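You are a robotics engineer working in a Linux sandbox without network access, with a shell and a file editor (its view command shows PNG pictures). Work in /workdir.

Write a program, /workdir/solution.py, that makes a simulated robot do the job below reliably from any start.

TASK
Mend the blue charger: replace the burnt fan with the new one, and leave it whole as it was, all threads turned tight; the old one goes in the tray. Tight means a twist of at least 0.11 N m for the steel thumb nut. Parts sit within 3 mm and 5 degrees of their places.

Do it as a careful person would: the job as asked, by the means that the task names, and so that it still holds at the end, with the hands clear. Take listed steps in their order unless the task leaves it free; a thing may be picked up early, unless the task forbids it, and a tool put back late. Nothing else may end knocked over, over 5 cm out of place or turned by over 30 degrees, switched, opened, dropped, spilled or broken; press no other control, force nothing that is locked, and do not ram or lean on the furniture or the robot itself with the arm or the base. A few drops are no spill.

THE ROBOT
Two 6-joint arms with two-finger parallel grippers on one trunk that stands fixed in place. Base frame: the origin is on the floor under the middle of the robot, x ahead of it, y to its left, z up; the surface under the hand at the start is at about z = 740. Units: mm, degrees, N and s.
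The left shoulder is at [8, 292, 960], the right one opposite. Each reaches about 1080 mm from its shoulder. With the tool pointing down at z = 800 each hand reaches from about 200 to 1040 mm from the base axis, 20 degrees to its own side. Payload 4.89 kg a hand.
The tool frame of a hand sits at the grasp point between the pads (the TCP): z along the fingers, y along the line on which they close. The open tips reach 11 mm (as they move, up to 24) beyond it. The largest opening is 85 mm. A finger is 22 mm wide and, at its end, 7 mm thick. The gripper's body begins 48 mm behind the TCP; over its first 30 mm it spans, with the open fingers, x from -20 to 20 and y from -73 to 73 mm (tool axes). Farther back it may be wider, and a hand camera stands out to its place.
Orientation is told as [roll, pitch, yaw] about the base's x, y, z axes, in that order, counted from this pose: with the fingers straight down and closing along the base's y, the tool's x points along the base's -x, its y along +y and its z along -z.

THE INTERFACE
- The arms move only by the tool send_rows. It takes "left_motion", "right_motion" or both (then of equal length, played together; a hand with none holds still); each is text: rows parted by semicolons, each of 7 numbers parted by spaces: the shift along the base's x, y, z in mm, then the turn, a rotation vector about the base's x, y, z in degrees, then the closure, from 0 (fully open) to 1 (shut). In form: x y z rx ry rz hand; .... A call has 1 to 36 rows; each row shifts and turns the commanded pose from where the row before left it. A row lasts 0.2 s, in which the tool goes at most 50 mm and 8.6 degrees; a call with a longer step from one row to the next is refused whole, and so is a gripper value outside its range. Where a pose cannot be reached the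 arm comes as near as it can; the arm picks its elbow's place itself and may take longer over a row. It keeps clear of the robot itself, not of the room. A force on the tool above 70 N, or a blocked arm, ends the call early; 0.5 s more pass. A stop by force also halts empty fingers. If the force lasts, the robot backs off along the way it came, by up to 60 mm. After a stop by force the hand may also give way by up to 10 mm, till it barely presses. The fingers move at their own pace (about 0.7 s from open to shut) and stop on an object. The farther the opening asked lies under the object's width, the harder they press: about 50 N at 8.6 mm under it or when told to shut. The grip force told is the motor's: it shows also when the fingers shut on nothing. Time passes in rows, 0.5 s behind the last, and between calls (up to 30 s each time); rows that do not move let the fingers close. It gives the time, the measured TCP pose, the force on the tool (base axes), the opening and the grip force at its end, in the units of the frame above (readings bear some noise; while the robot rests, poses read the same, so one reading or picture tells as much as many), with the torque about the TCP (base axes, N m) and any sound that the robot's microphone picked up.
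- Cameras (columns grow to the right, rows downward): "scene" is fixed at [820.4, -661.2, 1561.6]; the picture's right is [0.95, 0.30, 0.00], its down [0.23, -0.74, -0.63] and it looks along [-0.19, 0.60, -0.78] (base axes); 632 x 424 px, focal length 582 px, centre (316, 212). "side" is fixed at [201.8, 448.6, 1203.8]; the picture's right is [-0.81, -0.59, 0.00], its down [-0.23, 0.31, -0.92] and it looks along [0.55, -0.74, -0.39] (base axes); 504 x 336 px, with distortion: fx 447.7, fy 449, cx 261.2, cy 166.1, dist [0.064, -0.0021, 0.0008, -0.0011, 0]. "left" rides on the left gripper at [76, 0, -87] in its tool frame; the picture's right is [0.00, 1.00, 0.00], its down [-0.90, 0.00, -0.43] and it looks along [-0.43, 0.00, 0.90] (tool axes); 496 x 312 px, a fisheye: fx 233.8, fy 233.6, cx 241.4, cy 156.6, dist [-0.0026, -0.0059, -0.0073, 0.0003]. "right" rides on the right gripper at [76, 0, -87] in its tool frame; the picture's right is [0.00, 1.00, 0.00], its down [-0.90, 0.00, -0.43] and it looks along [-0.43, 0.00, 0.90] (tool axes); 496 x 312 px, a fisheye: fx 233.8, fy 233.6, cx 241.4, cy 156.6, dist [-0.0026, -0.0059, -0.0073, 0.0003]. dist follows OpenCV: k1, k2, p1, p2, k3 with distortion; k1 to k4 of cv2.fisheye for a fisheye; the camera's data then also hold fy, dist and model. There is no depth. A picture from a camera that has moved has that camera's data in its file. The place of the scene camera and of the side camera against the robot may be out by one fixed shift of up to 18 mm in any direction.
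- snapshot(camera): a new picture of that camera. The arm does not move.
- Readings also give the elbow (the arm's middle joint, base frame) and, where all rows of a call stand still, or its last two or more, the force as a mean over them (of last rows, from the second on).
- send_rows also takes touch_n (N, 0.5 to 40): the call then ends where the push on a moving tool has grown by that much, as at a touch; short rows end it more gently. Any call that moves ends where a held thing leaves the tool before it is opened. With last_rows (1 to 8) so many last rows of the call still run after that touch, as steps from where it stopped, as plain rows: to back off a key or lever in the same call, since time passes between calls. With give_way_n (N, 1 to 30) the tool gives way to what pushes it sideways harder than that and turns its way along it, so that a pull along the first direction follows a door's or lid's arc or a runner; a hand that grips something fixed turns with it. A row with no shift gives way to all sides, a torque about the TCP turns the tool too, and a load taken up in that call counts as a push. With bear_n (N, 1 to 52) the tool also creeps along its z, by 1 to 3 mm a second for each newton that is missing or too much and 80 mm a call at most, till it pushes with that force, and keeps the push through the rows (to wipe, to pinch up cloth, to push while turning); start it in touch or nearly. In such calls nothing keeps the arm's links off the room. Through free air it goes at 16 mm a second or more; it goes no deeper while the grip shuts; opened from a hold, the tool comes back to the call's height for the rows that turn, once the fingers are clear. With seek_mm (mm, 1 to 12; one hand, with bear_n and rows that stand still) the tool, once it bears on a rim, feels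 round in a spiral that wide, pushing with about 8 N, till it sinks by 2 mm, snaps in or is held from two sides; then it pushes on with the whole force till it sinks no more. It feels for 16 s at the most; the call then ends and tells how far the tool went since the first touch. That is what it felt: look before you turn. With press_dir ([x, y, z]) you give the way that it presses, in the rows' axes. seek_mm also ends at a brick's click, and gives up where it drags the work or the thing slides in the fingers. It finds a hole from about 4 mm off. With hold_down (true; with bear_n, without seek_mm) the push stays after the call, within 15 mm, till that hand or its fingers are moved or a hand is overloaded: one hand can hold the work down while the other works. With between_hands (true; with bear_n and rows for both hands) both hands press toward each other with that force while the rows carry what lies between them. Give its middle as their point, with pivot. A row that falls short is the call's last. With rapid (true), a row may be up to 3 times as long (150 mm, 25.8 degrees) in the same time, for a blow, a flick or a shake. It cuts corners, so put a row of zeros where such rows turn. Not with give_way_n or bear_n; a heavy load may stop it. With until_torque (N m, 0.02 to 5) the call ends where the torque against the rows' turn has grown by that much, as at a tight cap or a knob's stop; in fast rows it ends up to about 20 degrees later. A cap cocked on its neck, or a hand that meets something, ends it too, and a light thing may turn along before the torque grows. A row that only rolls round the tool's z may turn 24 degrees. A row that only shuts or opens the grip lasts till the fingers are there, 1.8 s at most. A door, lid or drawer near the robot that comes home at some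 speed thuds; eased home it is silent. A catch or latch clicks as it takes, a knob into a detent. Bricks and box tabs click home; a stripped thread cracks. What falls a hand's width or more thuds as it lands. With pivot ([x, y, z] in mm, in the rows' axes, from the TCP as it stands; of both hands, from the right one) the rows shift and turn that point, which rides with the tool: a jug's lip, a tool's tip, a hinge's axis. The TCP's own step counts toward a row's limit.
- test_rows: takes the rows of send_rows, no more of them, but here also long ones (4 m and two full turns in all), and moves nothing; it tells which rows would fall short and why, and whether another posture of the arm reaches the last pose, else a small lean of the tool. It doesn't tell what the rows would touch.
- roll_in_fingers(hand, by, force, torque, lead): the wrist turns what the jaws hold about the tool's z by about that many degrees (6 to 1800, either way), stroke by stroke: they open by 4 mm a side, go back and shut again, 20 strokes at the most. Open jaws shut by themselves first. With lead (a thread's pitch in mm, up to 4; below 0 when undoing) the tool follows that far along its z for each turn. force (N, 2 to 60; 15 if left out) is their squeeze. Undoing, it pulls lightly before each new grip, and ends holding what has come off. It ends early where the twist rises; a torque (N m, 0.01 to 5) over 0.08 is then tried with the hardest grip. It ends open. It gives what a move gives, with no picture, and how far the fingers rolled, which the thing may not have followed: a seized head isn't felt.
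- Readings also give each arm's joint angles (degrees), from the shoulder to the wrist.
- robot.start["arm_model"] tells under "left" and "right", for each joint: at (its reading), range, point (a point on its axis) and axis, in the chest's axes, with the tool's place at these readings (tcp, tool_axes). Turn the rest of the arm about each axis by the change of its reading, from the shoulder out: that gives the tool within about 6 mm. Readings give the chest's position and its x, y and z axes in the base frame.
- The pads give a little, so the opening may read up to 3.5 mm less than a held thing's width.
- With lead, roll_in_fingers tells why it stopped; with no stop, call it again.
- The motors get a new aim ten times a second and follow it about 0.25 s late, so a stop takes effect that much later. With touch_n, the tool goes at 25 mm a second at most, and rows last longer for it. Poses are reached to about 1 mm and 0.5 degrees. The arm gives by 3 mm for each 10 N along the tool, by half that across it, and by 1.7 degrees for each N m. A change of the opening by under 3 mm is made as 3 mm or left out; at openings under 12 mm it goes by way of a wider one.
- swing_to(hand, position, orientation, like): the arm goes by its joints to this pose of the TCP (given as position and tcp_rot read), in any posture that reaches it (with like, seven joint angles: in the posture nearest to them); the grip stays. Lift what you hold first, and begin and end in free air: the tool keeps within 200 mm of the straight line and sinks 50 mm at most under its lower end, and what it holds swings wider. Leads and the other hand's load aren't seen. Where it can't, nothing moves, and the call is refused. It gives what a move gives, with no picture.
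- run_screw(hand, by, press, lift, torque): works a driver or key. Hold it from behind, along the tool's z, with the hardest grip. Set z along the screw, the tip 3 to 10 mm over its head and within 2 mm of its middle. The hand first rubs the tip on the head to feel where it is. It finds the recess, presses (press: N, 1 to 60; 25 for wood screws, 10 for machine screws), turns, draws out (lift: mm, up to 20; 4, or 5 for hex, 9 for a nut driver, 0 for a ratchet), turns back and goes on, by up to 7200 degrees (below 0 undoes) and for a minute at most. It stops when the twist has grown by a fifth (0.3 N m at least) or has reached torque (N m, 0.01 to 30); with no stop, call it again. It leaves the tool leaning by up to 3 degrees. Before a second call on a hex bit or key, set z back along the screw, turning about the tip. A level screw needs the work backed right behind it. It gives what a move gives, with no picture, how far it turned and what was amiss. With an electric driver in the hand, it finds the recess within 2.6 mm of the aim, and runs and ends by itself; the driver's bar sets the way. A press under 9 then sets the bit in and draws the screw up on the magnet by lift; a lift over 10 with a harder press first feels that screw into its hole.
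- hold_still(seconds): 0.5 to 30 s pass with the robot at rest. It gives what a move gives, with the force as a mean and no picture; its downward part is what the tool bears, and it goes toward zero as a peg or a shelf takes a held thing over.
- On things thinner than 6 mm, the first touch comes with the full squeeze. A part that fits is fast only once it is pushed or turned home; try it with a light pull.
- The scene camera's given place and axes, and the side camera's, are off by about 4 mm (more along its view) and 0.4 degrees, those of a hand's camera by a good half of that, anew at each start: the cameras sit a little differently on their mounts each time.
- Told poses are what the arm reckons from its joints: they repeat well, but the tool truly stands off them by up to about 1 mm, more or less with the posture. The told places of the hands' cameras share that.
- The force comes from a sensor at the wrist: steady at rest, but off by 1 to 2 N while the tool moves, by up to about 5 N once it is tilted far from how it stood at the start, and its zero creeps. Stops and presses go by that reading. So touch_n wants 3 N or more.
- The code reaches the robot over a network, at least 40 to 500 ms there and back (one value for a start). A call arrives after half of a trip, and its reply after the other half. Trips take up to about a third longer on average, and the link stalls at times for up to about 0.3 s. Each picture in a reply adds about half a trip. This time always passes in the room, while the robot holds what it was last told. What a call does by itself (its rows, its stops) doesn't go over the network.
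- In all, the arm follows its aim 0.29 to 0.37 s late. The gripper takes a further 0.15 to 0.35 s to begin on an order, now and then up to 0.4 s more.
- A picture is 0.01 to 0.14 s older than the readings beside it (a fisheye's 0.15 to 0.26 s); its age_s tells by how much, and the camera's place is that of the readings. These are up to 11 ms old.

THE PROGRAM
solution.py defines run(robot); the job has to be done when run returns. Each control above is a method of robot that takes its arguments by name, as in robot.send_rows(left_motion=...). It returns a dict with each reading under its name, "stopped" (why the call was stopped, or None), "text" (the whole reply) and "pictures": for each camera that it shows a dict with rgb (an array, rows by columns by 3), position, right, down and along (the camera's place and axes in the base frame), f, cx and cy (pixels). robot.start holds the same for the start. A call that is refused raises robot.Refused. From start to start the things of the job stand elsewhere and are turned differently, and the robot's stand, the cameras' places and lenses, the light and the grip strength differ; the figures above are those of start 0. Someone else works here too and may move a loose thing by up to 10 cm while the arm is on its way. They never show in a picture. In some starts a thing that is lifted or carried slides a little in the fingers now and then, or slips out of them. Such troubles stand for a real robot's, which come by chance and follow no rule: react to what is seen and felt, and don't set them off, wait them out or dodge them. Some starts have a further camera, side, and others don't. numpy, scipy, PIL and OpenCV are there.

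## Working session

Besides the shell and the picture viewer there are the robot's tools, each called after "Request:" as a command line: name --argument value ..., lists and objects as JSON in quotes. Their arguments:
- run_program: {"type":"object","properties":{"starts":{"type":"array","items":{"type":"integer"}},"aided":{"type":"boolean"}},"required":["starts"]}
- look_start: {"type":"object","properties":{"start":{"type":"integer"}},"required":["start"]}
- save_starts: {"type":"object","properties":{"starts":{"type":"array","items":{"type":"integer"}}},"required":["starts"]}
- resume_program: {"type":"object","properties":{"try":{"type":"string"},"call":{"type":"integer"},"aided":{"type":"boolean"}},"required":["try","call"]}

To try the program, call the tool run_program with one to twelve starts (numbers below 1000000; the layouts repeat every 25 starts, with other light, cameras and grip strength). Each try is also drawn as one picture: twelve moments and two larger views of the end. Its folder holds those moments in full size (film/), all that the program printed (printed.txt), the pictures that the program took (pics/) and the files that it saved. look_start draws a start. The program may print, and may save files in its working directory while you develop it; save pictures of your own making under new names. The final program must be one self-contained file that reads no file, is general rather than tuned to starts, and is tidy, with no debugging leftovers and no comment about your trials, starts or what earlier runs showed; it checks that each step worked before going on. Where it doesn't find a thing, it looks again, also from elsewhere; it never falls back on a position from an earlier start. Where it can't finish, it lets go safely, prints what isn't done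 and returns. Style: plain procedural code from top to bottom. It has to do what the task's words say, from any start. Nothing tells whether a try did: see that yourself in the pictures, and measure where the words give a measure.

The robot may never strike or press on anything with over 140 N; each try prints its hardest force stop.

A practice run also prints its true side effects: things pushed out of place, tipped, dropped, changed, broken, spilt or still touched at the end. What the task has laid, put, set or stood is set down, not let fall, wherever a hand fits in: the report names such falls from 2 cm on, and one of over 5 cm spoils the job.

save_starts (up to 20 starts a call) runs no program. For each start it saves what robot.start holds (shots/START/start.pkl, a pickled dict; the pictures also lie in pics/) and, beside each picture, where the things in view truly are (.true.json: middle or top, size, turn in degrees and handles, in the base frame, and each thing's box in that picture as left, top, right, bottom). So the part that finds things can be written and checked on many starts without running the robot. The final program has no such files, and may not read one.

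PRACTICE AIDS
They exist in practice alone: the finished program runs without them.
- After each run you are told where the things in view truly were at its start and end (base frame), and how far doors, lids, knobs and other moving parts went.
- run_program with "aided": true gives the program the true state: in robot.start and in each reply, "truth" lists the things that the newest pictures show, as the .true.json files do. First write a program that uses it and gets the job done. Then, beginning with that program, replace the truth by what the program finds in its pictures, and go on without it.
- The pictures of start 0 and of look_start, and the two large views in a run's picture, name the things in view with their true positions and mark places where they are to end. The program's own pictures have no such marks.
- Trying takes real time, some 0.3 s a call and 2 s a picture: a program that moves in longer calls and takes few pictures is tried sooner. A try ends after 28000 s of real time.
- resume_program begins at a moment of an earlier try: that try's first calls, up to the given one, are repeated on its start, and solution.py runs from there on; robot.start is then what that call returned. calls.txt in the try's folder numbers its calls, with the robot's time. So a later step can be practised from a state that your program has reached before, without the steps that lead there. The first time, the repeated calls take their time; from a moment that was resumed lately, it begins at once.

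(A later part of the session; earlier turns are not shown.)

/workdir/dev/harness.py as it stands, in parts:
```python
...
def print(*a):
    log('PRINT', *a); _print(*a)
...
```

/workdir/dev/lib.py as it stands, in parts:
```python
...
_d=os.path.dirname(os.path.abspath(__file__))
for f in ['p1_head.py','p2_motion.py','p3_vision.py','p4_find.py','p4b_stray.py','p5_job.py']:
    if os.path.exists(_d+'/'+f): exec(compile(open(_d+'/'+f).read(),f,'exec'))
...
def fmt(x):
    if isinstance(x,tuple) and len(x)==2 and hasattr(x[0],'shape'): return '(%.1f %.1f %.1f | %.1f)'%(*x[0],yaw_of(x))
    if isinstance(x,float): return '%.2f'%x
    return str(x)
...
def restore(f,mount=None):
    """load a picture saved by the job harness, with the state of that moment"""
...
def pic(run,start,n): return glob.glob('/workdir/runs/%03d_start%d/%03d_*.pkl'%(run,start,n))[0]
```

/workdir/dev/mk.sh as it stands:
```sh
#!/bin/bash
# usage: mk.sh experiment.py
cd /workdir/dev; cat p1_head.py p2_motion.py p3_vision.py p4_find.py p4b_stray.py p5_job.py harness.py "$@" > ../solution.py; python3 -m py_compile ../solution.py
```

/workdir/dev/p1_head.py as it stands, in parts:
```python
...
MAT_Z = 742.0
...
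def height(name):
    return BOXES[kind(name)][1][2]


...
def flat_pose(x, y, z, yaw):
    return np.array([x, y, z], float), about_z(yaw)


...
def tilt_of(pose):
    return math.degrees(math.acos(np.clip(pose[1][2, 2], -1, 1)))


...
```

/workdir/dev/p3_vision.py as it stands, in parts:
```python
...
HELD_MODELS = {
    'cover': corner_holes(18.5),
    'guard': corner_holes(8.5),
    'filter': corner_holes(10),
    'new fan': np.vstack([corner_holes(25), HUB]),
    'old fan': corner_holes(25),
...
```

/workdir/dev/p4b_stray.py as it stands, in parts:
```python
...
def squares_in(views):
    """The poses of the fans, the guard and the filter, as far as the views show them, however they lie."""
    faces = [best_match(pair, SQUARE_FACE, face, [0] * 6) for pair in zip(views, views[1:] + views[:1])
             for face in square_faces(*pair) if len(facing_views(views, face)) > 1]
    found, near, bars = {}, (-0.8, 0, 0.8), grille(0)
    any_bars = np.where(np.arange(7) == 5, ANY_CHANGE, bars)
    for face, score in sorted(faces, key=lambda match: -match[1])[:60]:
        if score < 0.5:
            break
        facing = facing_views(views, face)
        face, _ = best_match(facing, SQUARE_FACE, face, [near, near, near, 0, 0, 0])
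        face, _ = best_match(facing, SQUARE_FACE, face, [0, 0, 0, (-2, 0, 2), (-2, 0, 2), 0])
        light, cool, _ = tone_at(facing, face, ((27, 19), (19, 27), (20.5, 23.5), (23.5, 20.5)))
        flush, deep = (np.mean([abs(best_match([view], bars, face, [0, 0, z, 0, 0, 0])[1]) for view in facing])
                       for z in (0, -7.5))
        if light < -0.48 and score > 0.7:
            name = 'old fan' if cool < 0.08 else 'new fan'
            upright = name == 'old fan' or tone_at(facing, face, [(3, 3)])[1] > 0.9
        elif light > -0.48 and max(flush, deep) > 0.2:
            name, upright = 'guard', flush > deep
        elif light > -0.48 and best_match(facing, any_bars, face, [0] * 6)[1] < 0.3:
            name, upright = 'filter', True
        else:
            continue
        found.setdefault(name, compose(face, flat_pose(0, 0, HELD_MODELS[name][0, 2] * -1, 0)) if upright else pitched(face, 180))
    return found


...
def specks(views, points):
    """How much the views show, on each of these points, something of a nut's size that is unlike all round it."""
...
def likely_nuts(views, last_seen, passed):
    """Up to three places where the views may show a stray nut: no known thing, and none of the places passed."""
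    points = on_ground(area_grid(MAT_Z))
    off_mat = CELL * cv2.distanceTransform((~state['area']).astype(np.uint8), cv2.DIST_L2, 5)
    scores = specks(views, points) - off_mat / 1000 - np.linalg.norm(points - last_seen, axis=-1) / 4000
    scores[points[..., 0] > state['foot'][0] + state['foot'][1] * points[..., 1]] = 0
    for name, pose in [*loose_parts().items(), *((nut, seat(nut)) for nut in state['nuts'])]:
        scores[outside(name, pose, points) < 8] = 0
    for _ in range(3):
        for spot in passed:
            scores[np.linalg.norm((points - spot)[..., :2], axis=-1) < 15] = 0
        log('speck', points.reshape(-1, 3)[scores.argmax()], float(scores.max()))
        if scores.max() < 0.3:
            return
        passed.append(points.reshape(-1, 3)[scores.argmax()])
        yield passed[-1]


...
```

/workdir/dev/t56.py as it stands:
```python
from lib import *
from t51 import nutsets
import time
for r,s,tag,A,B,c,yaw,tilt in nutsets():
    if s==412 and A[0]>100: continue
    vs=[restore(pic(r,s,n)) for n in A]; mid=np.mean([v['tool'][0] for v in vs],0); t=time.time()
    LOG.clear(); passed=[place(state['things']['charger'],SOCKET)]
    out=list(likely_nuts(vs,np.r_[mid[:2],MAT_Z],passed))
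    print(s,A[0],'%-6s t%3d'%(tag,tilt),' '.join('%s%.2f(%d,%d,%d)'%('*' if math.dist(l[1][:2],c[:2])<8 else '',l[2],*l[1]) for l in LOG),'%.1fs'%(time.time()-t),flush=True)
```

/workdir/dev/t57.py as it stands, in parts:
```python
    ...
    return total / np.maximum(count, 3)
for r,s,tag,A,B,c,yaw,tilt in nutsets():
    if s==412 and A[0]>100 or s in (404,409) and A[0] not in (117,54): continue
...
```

```bash
cd /workdir/dev; sed -i 's/^for r,s,tag,A,B,c,yaw,tilt in nutsets():/import lib; lib.specks=specks\nfor r,s,tag,A,B,c,yaw,tilt in nutsets():/' t57.py
(python3 t57.py 0.8 > /tmp/a.txt &  python3 t57.py 0.5 > /tmp/b.txt; wait); cut -c1-150 /tmp/a.txt; echo; cut -c1-150 /tmp/b.txt
```

```text
411 13 guard  t 90 true 0.48 [ 6.  2. 51.] *0.48(850,-70,841) 0.38(875,-287,742) 0.35(895,-287,742)
411 29 deck   t 90 true 0.74 [56. 18.  8.] *0.72(840,-122,798) 0.43(885,0,798) 0.37(940,-290,742)
412 13 guard  t 90 true 0.44 [ 9. 11. 51.] 0.43(825,-57,798) *0.42(832,-137,841) 0.41(822,-85,798)
412 29 deck   t180 true 0.84 [65. 27.  7.] *0.82(845,-197,798) 0.38(830,-60,798) 0.37(830,-292,742)
412 45 white  t 90 true 0.62 [216. -95. -50.] *0.56(717,-340,742) 0.35(767,-137,742) 0.33(790,-152,798)
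412 61 guard  t 90 true 0.45 [  8. -11.  51.] *0.41(807,-135,841) 0.40(907,-287,742) 0.39(875,-287,742)
412 77 deck   t 90 true 0.38 [-66.   8.   7.] 0.47(795,255,742) 0.42(790,240,742) 0.38(877,-282,742)
412 93 tray   t 90 true 0.57 [-288. -128.  -44.] *0.56(712,165,746) 0.40(705,90,746) 0.39(702,182,746)
413 13 guard  t  0 true 0.51 [-1. -5. 50.] *0.49(677,-77,841) 0.41(650,75,746) 0.39(650,90,746)
413 29 deck   t  0 true 0.76 [56. 25.  7.] *0.72(677,-140,798) 0.41(750,-337,742) 0.40(727,-337,742)
413 45 white  t180 true 0.73 [348. 194. -51.] *0.61(685,-475,742) 0.36(762,-227,742) 0.35(677,-177,742)
413 61 guard  t180 true 0.44 [  8. -12.  50.] 0.41(652,45,746) 0.41(742,195,742) 0.40(742,222,742)
413 77 deck   t180 true 0.44 [-65. -14.   7.] 0.42(652,45,746) *0.41(697,-10,798) 0.40(682,142,746)
413 93 tray   t180 true 0.84 [-171.  -70.  -45.] *0.81(702,105,746) 0.41(655,45,746) 0.38(727,142,746)
414 13 guard  t 90 true 0.38 [11.  1. 51.] 0.41(755,-385,742) 0.40(732,-385,742) *0.39(677,-185,841)
414 29 deck   t180 true 0.82 [65. 29.  7.] *0.80(687,-247,798) 0.37(675,-297,742) 0.36(755,-127,742)
414 45 white  t180 true 0.73 [290. 117. -51.] *0.63(705,-487,742) 0.35(700,-350,742) 0.30(662,-292,742)
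414 61 guard  t180 true 0.49 [  4. -14.  50.] *0.48(662,-177,841) 0.41(650,50,746) 0.39(720,-380,742)
414 77 deck   t180 true 0.38 [-65.  -9.   7.] 0.45(742,172,742) 0.44(652,-5,746) 0.43(780,-377,742)
414 93 tray   t180 true 0.82 [-216.  -41.  -45.] *0.80(705,42,746) 0.43(652,-10,746) 0.42(652,85,746)
414 109 white  t180 true 0.70 [276.  61. -51.] *0.64(655,-457,742) 0.32(640,-260,742) 0.32(625,-255,742)
414 125 deck   t180 true 0.77 [ 55. -32.   7.] *0.75(632,-220,798) 0.37(700,-110,798) 0.36(535,-387,742)
414 141 guard  t180 true 0.45 [-24. -25.  51.] *0.45(662,-147,841) 0.41(650,37,746) 0.39(650,55,746)
404 117 mat    t180 true 0.60 [-36. -70. -49.] *0.59(787,-222,742) 0.42(717,-437,742) 0.42(840,-437,742)
409 54 mat    t  0 true 0.87 [ -58. -125.  -49.] *0.85(692,-67,742) 0.42(882,-235,742) 0.41(862,-235,742)
319 43 mat    t 90 true 0.83 [213. -26. -48.] *0.81(590,-232,742) 0.39(535,-287,742) 0.38(770,-287,742)
406 46 deck   t  0 true 0.41 [-5. 41.  7.] *0.40(762,-97,798) 0.37(877,-332,742) 0.36(730,-165,742)
319 60 white  t 90 true 0.74 [394.  10. -51.] *0.56(607,-407,742) 0.41(687,-290,742) 0.40(670,-290,742)

411 13 guard  t 90 true 0.60 [ 6.  2. 51.] *0.59(850,-70,841) 0.54(875,-287,742) 0.54(875,-80,798)
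411 29 deck   t 90 true 0.83 [56. 18.  8.] *0.82(840,-122,798) 0.60(885,0,798) 0.54(897,-290,742)
412 13 guard  t 90 true 0.57 [ 9. 11. 51.] 0.58(905,-290,742) 0.58(927,-290,742) 0.58(890,-290,742)
412 29 deck   t180 true 0.90 [65. 27.  7.] *0.88(845,-197,798) 0.54(872,-205,742) 0.54(830,-292,742)
412 45 white  t 90 true 0.64 [216. -95. -50.] *0.59(717,-340,742) 0.52(790,-152,798) 0.51(930,-295,742)
412 61 guard  t 90 true 0.60 [  8. -11.  51.] 0.59(827,-95,798) 0.56(915,-287,742) 0.56(875,-287,742)
412 77 deck   t 90 true 0.55 [-66.   8.   7.] 0.61(795,255,742) 0.57(790,240,742) 0.56(820,120,742)
412 93 tray   t 90 true 0.73 [-288. -128.  -44.] *0.72(712,165,746) 0.60(702,182,746) 0.58(705,90,746)
413 13 guard  t  0 true 0.63 [-1. -5. 50.] *0.61(677,-75,841) 0.59(650,75,746) 0.57(650,90,746)
413 29 deck   t  0 true 0.85 [56. 25.  7.] *0.82(675,-140,798) 0.57(750,-337,742) 0.57(802,-337,742)
413 45 white  t180 true 0.75 [348. 194. -51.] *0.63(685,-475,742) 0.55(765,-227,742) 0.53(677,-177,742)
413 61 guard  t180 true 0.61 [  8. -12.  50.] 0.61(652,45,746) 0.56(657,-77,841) 0.56(720,-77,798)
413 77 deck   t180 true 0.61 [-65. -14.   7.] 0.61(655,45,746) 0.59(682,142,746) *0.59(697,-10,798)
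413 93 tray   t180 true 0.90 [-171.  -70.  -45.] *0.88(702,105,746) 0.62(655,45,746) 0.58(727,142,746)
414 13 guard  t 90 true 0.53 [11.  1. 51.] 0.57(755,-385,742) 0.57(725,-385,742) 0.56(740,-385,742)
414 29 deck   t180 true 0.89 [65. 29.  7.] *0.87(687,-247,798) 0.54(712,-117,798) 0.54(675,-297,742)
414 45 white  t180 true 0.75 [290. 117. -51.] *0.65(705,-487,742) 0.52(700,-350,742) 0.51(662,-292,742)
414 61 guard  t180 true 0.64 [  4. -14.  50.] *0.63(662,-177,841) 0.59(650,50,746) 0.56(650,27,746)
414 77 deck   t180 true 0.57 [-65.  -9.   7.] 0.63(652,-5,746) 0.60(770,0,742) 0.59(742,172,742)
414 93 tray   t180 true 0.89 [-216.  -41.  -45.] *0.87(705,42,746) 0.61(652,-10,746) 0.59(652,85,746)
414 109 white  t180 true 0.73 [276.  61. -51.] *0.67(655,-457,742) 0.50(707,-267,742) 0.50(667,-295,742)
414 125 deck   t180 true 0.86 [ 55. -32.   7.] *0.84(632,-220,798) 0.54(700,-110,798) 0.53(535,-387,742)
414 141 guard  t180 true 0.60 [-24. -25.  51.] *0.61(662,-147,841) 0.59(650,37,746) 0.58(650,55,746)
404 117 mat    t180 true 0.73 [-36. -70. -49.] *0.73(787,-222,742) 0.60(702,-35,746) 0.58(740,-437,742)
409 54 mat    t  0 true 0.91 [ -58. -125.  -49.] *0.89(690,-67,742) 0.58(882,-235,742) 0.58(862,-235,742)
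319 43 mat    t 90 true 0.87 [213. -26. -48.] *0.86(590,-232,742) 0.56(535,-287,742) 0.55(770,-287,742)
406 46 deck   t  0 true 0.62 [-5. 41.  7.] *0.61(762,-97,798) 0.54(747,-102,798) 0.54(870,52,746)
319 60 white  t 90 true 0.76 [394.  10. -51.] *0.59(607,-407,742) 0.58(687,-290,742) 0.58(612,-50,798)
```

```bash
cd /workdir/dev; sed -i 's/like = np.minimum.*/like = np.sort(stands_out, 0)[:int(sys.argv[2])].mean(0) - float(MODE) * clutter.mean(0)/' t57.py
(python3 t57.py 0.5 2 > /tmp/a.txt &  python3 t57.py 0.3 1 > /tmp/b.txt; wait); cut -c1-35,52-150 /tmp/a.txt; echo; cut -c1-35,52-150 /tmp/b.txt
```

```text
411 13 guard  t 90 true 0.46 [ 6.  ,-80,798) 0.48(805,140,746) *0.46(850,-70,841)
411 29 deck   t 90 true 0.83 [56. 10,-122,798) 0.55(885,0,798) 0.49(805,117,746)
412 13 guard  t 90 true 0.42 [ 9. 1,-290,742) 0.50(925,-290,742) 0.49(907,-290,742)
412 29 deck   t180 true 0.90 [65. 25,-197,798) 0.47(782,-292,742) 0.47(872,-205,742)
412 45 white  t 90 true 0.61 [216. (717,-340,742) 0.44(767,-140,742) 0.43(790,-150,798)
412 61 guard  t 90 true 0.52 [  8. 827,-95,798) 0.50(822,152,742) 0.48(822,105,742)
412 77 deck   t 90 true 0.48 [-66. 795,255,742) 0.54(790,240,742) 0.52(697,192,742)
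412 93 tray   t 90 true 0.73 [-288..72(712,165,746) 0.55(702,182,746) 0.49(817,92,742)
413 13 guard  t  0 true 0.50 [-1. -,52,742) 0.54(650,75,746) 0.52(770,150,742)
413 29 deck   t  0 true 0.84 [56. 25,-140,798) 0.52(770,67,742) 0.49(770,92,742)
413 45 white  t180 true 0.71 [348. (685,-475,742) 0.49(677,-177,742) 0.49(765,-227,742)
413 61 guard  t180 true 0.51 [  8. 652,45,746) 0.53(762,147,742) 0.52(720,-80,798)
413 77 deck   t180 true 0.53 [-65. 655,45,746) *0.53(697,-10,798) 0.51(762,147,742)
413 93 tray   t180 true 0.90 [-171..88(702,105,746) 0.59(655,45,746) 0.54(765,145,742)
414 13 guard  t 90 true 0.39 [11.  ,45,746) 0.50(755,-385,742) 0.49(792,-385,742)
414 29 deck   t180 true 0.89 [65. 27,-247,798) 0.48(712,-117,798) 0.45(715,-247,742)
414 45 white  t180 true 0.69 [290. (705,-487,742) 0.44(662,-292,742) 0.44(700,-350,742)
414 61 guard  t180 true 0.57 [  4. (662,-177,841) 0.55(650,50,746) 0.53(772,10,742)
414 77 deck   t180 true 0.51 [-65. 652,-5,746) 0.56(770,0,742) 0.55(742,165,742)
414 93 tray   t180 true 0.89 [-216..87(705,42,746) 0.57(652,-5,746) 0.51(665,-140,798)
414 109 white  t180 true 0.69 [276.3(655,-457,742) 0.46(667,-295,742) 0.43(707,-267,742)
414 125 deck   t180 true 0.86 [ 55.4(632,-220,798) 0.50(690,-107,798) 0.48(707,-112,798)
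414 141 guard  t180 true 0.51 [-24.(650,37,746) 0.51(772,2,742) *0.51(662,-147,841)
404 117 mat    t180 true 0.70 [-36.1(787,-222,742) 0.58(702,-35,746) 0.52(702,-12,746)
409 54 mat    t  0 true 0.90 [ -58..89(690,-67,742) 0.57(560,5,746) 0.56(577,107,742)
319 43 mat    t 90 true 0.84 [213. (590,-232,742) 0.49(665,52,798) 0.48(865,-287,742)
406 46 deck   t  0 true 0.58 [-5. 42,-97,798) 0.49(870,55,746) 0.49(747,-105,798)
319 60 white  t 90 true 0.66 [394. 612,-50,798) 0.55(657,-55,798) 0.51(687,-290,742)

411 13 guard  t 90 true 0.46 [ 6.  ,-80,798) 0.57(807,182,746) 0.57(805,140,746)
411 29 deck   t 90 true 0.90 [56. 17,-122,798) 0.61(885,0,798) 0.57(805,115,746)
412 13 guard  t 90 true 0.39 [ 9. 1,-290,742) 0.57(927,-290,742) 0.57(952,-290,742)
412 29 deck   t180 true 0.94 [65. 25,-197,798) 0.55(780,-292,742) 0.55(872,-205,742)
412 45 white  t 90 true 0.61 [216. (717,-340,742) 0.54(790,-147,798) 0.52(767,-137,742)
412 61 guard  t 90 true 0.54 [  8. 827,-95,798) 0.61(822,152,742) 0.59(822,127,742)
412 77 deck   t 90 true 0.53 [-66. 792,262,742) 0.64(697,197,742) 0.64(792,242,742)
412 93 tray   t 90 true 0.84 [-288..82(712,165,746) 0.64(702,182,746) 0.58(810,92,746)
413 13 guard  t  0 true 0.56 [-1. -,52,742) 0.63(770,150,742) 0.62(650,132,746)
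413 29 deck   t  0 true 0.90 [56. 25,-140,798) 0.62(770,65,742) 0.61(770,92,742)
413 45 white  t180 true 0.72 [348. 770,-230,742) 0.58(677,-177,742) *0.58(685,-475,742)
413 61 guard  t180 true 0.52 [  8. 655,47,746) 0.64(762,147,742) 0.62(720,-80,798)
413 77 deck   t180 true 0.60 [-65. 762,147,742) 0.60(655,45,746) *0.59(697,-10,798)
413 93 tray   t180 true 0.94 [-171..92(702,105,746) 0.67(655,45,746) 0.65(765,145,742)
414 13 guard  t 90 true 0.44 [11.  ,45,746) 0.64(655,82,746) 0.59(725,-385,742)
414 29 deck   t180 true 0.93 [65. 27,-247,798) 0.55(710,-115,798) 0.54(715,-247,742)
414 45 white  t180 true 0.67 [290. (705,-487,742) 0.54(652,-297,742) 0.50(707,-272,742)
414 61 guard  t180 true 0.60 [  4. 772,5,742) 0.64(650,50,746) 0.63(652,85,746)
414 77 deck   t180 true 0.59 [-65. 655,-2,746) 0.64(742,165,742) 0.63(770,0,742)
414 93 tray   t180 true 0.93 [-216..92(705,42,746) 0.70(655,-2,746) 0.57(687,-122,798)
414 109 white  t180 true 0.69 [276.4(655,-457,742) 0.59(667,-295,742) 0.45(712,-255,742)
414 125 deck   t180 true 0.91 [ 55.9(632,-220,798) 0.62(690,-107,798) 0.58(707,-112,798)
414 141 guard  t180 true 0.56 [-24.(655,0,746) 0.61(772,2,742) 0.61(650,37,746)
404 117 mat    t180 true 0.77 [-36.7(787,-222,742) 0.70(702,-37,746) 0.67(705,30,746)
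409 54 mat    t  0 true 0.92 [ -58..91(690,-67,742) 0.71(557,7,742) 0.70(580,95,746)
319 43 mat    t 90 true 0.87 [213. (590,-232,742) 0.62(665,52,798) 0.56(770,-287,742)
406 46 deck   t  0 true 0.70 [-5. 42,-97,798) 0.61(747,-105,798) 0.60(870,52,746)
319 60 white  t 90 true 0.63 [394. 617,-52,798) 0.65(657,-55,798) 0.60(687,-290,742)
```

```bash
cd /workdir/dev; python3 - <<'EOF'
def sub(f, a, b, n=1):
    s = open(f).read()
    assert s.count(a) == 1, (f, a, s.count(a))
    open(f, 'w').write(s.replace(a, b))
sub('p4b_stray.py', """    scores = specks(views, points) - off_mat / 1000 - np.linalg.norm(points - last_seen, axis=-1) / 4000
""", """    from_last = np.linalg.norm(points - last_seen, axis=-1)
    scores = specks(views, points) - 0.09 * (points[..., 2] == MAT_Z) - off_mat / 1000 - from_last / 4000
""")
sub('p4b_stray.py', "flat_pose(0, 0, HELD_MODELS[name][0, 2] * -1, 0)", "flat_pose(0, 0, -height(name), 0)")
EOF
python3 t56.py | cut -c1-110
cat > t58.py <<'EOF'
from lib import *
import time
sets=[(39,401,71),(39,406,46),(39,404,14),(39,409,54),(38,318,40),(38,318,50),(40,411,13),(40,413,29),(40,414,45),(37,214,73),(37,214,62),(37,214,12),(36,211,2)]
for run,start,a in sets:
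    try: vs=[restore(pic(run,start,n)) for n in range(a,a+8)]
    except IndexError: continue
    t=time.time(); f=squares_in(vs)
    print(run,start,a,' '.join('%s %s t%.0f;'%(k,fmt(p),tilt_of(p)) for k,p in f.items()),'%.1fs'%(time.time()-t))
EOF
python3 t58.py
```

```text
411 13 guard  t 90 *0.48(850,-70,841) 0.31(887,5,798) 0.31(825,-72,841) 2.9s
411 29 deck   t 90 *0.66(840,-122,798) 0.35(885,0,798) 0.32(907,-15,798) 2.8s
412 13 guard  t 90 *0.44(832,-137,841) 0.38(822,-85,798) 0.37(825,-57,798) 2.9s
412 29 deck   t180 *0.78(845,-197,798) 0.37(822,-57,798) 0.33(870,-60,798) 3.2s
412 45 white  t 90 *0.50(717,-340,742) 0.26(797,-162,798) 3.0s
412 61 guard  t 90 *0.38(807,-135,841) 0.33(825,-55,798) 0.32(827,-135,841) 3.2s
412 77 deck   t 90 *0.32(837,-60,798) 0.31(792,242,742) 0.29(817,-117,841) 2.5s
412 93 tray   t 90 *0.45(712,165,746) 0.33(705,90,746) 0.29(702,125,746) 2.8s
413 13 guard  t  0 *0.49(677,-77,841) 0.35(710,-40,798) 0.32(650,75,746) 2.8s
413 29 deck   t  0 *0.67(677,-140,798) 0.37(655,-92,841) 0.29(667,-82,841) 2.8s
413 45 white  t180 *0.54(685,-475,742) 0.19(657,-170,742) 2.9s
413 61 guard  t180 *0.35(665,-77,841) 0.34(720,-30,798) 0.32(687,-77,841) 2.8s
413 77 deck   t180 0.36(652,45,746) *0.34(697,-10,798) 0.34(680,85,746) 2.8s
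413 93 tray   t180 *0.77(702,105,746) 0.34(652,45,746) 0.33(702,-7,798) 2.8s
414 13 guard  t 90 *0.41(677,-185,841) 0.31(670,-165,841) 0.28(690,-132,798) 2.9s
414 29 deck   t180 *0.75(687,-247,798) 0.29(660,-185,841) 2.9s
414 45 white  t180 *0.57(705,-487,742) 0.20(700,-350,742) 3.0s
414 61 guard  t180 *0.42(662,-177,841) 0.30(650,50,746) 2.5s
414 77 deck   t180 0.34(652,-5,746) *0.34(685,-112,798) 0.32(745,155,742) 2.8s
414 93 tray   t180 *0.75(705,42,746) 0.34(652,85,746) 0.34(652,-10,746) 2.9s
414 109 white  t180 *0.58(655,-460,742) 0.20(525,-370,742) 3.3s
414 125 deck   t180 *0.69(632,-220,798) 0.33(657,-185,841) 0.32(700,-107,798) 3.3s
414 141 guard  t180 *0.40(662,-147,841) 0.31(697,-160,841) 0.31(650,37,746) 2.7s
404 14 mat    t  0 *0.69(772,-227,742) 0.36(832,-182,841) 0.33(840,-155,841) 2.8s
404 34 mat    t180 *0.71(930,-290,742) 0.32(837,-155,841) 0.29(845,-190,841) 2.6s
404 51 mat    t 90 *0.76(660,-172,742) 0.31(727,0,746) 0.30(845,-202,841) 2.7s
404 68 mat    t  0 *0.76(650,-100,742) 0.35(842,-157,841) 0.34(790,-130,798) 2.7s
404 117 mat    t180 *0.43(787,-222,742) 0.31(865,-167,841) 0.29(832,-182,841) 2.2s
404 156 mat    t  0 *0.76(655,-110,742) 0.35(842,-157,841) 0.31(787,-130,798) 2.8s
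409 54 mat    t  0 *0.75(692,-65,742) 0.33(815,-2,841) 0.31(810,-50,841) 2.8s
409 72 mat    t  0 *0.78(692,-65,742) 0.32(815,-47,841) 0.32(812,-2,841) 2.9s
319 43 mat    t 90 *0.71(592,-230,742) 0.32(617,-42,841) 0.32(650,-42,841) 2.7s
406 46 deck   t  0 0.36(725,-85,841) 0.30(747,-40,798) 0.29(767,-37,798) 2.7s
319 60 white  t 90 *0.53(607,-407,742) 0.32(600,50,798) 0.31(615,-15,841) 2.6s
39 401 71 new fan (630.1 -189.3 797.3 | -142.5) t0; 1.7s
39 406 46 new fan (901.9 -76.7 741.5 | -160.0) t1; guard (724.1 -77.8 833.3 | -34.2) t5; 1.8s
39 404 14 new fan (742.8 -356.6 741.1 | 68.4) t0; 0.8s
39 409 54 old fan (610.4 41.0 746.3 | 79.2) t2; 0.6s
38 318 40 guard (670.3 -240.5 752.5 | 124.3) t0; new fan (780.3 -191.9 797.9 | -152.1) t1; 1.6s
38 318 50 guard (670.5 -369.3 742.4 | 112.2) t1; filter (670.4 -240.4 741.9 | 123.9) t1; 2.9s
40 411 13 new fan (909.6 -229.0 742.3 | -7.1) t1; guard (849.3 -61.7 833.7 | 151.3) t7; 2.3s
40 413 29 new fan (772.0 -271.0 742.9 | 67.7) t0; guard (681.4 -81.0 834.8 | 60.7) t19; 2.0s
40 414 45 new fan (661.4 -332.3 742.7 | 111.5) t2; 0.3s
37 214 73 old fan (681.4 -178.5 798.3 | -107.8) t2; filter (576.1 38.2 742.0 | -135.5) t1; 1.2s
37 214 62 new fan (662.8 -333.4 741.4 | 20.7) t0; guard (550.2 -298.4 742.8 | 90.1) t0; filter (680.3 -177.8 822.8 | 73.6) t1; 3.7s
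37 214 12 new fan (662.9 -332.7 741.7 | -158.3) t1; guard (596.2 -65.1 750.7 | -93.7) t179; filter (680.1 -177.9 823.2 | 72.4) t0; 2.3s
```

```bash
cd /workdir/dev; cat > /tmp/cfg.py <<'EOF'
SEED, KINDS, LIMIT, CHANCE, ROUNDS = 0, [('nut','old fan','new fan'),('old fan','new fan','cover'),('nut','cover')], 1, 0.8, 12
EOF
./mk.sh chaos.py /tmp/cfg.py
```

```text
(no output)
```

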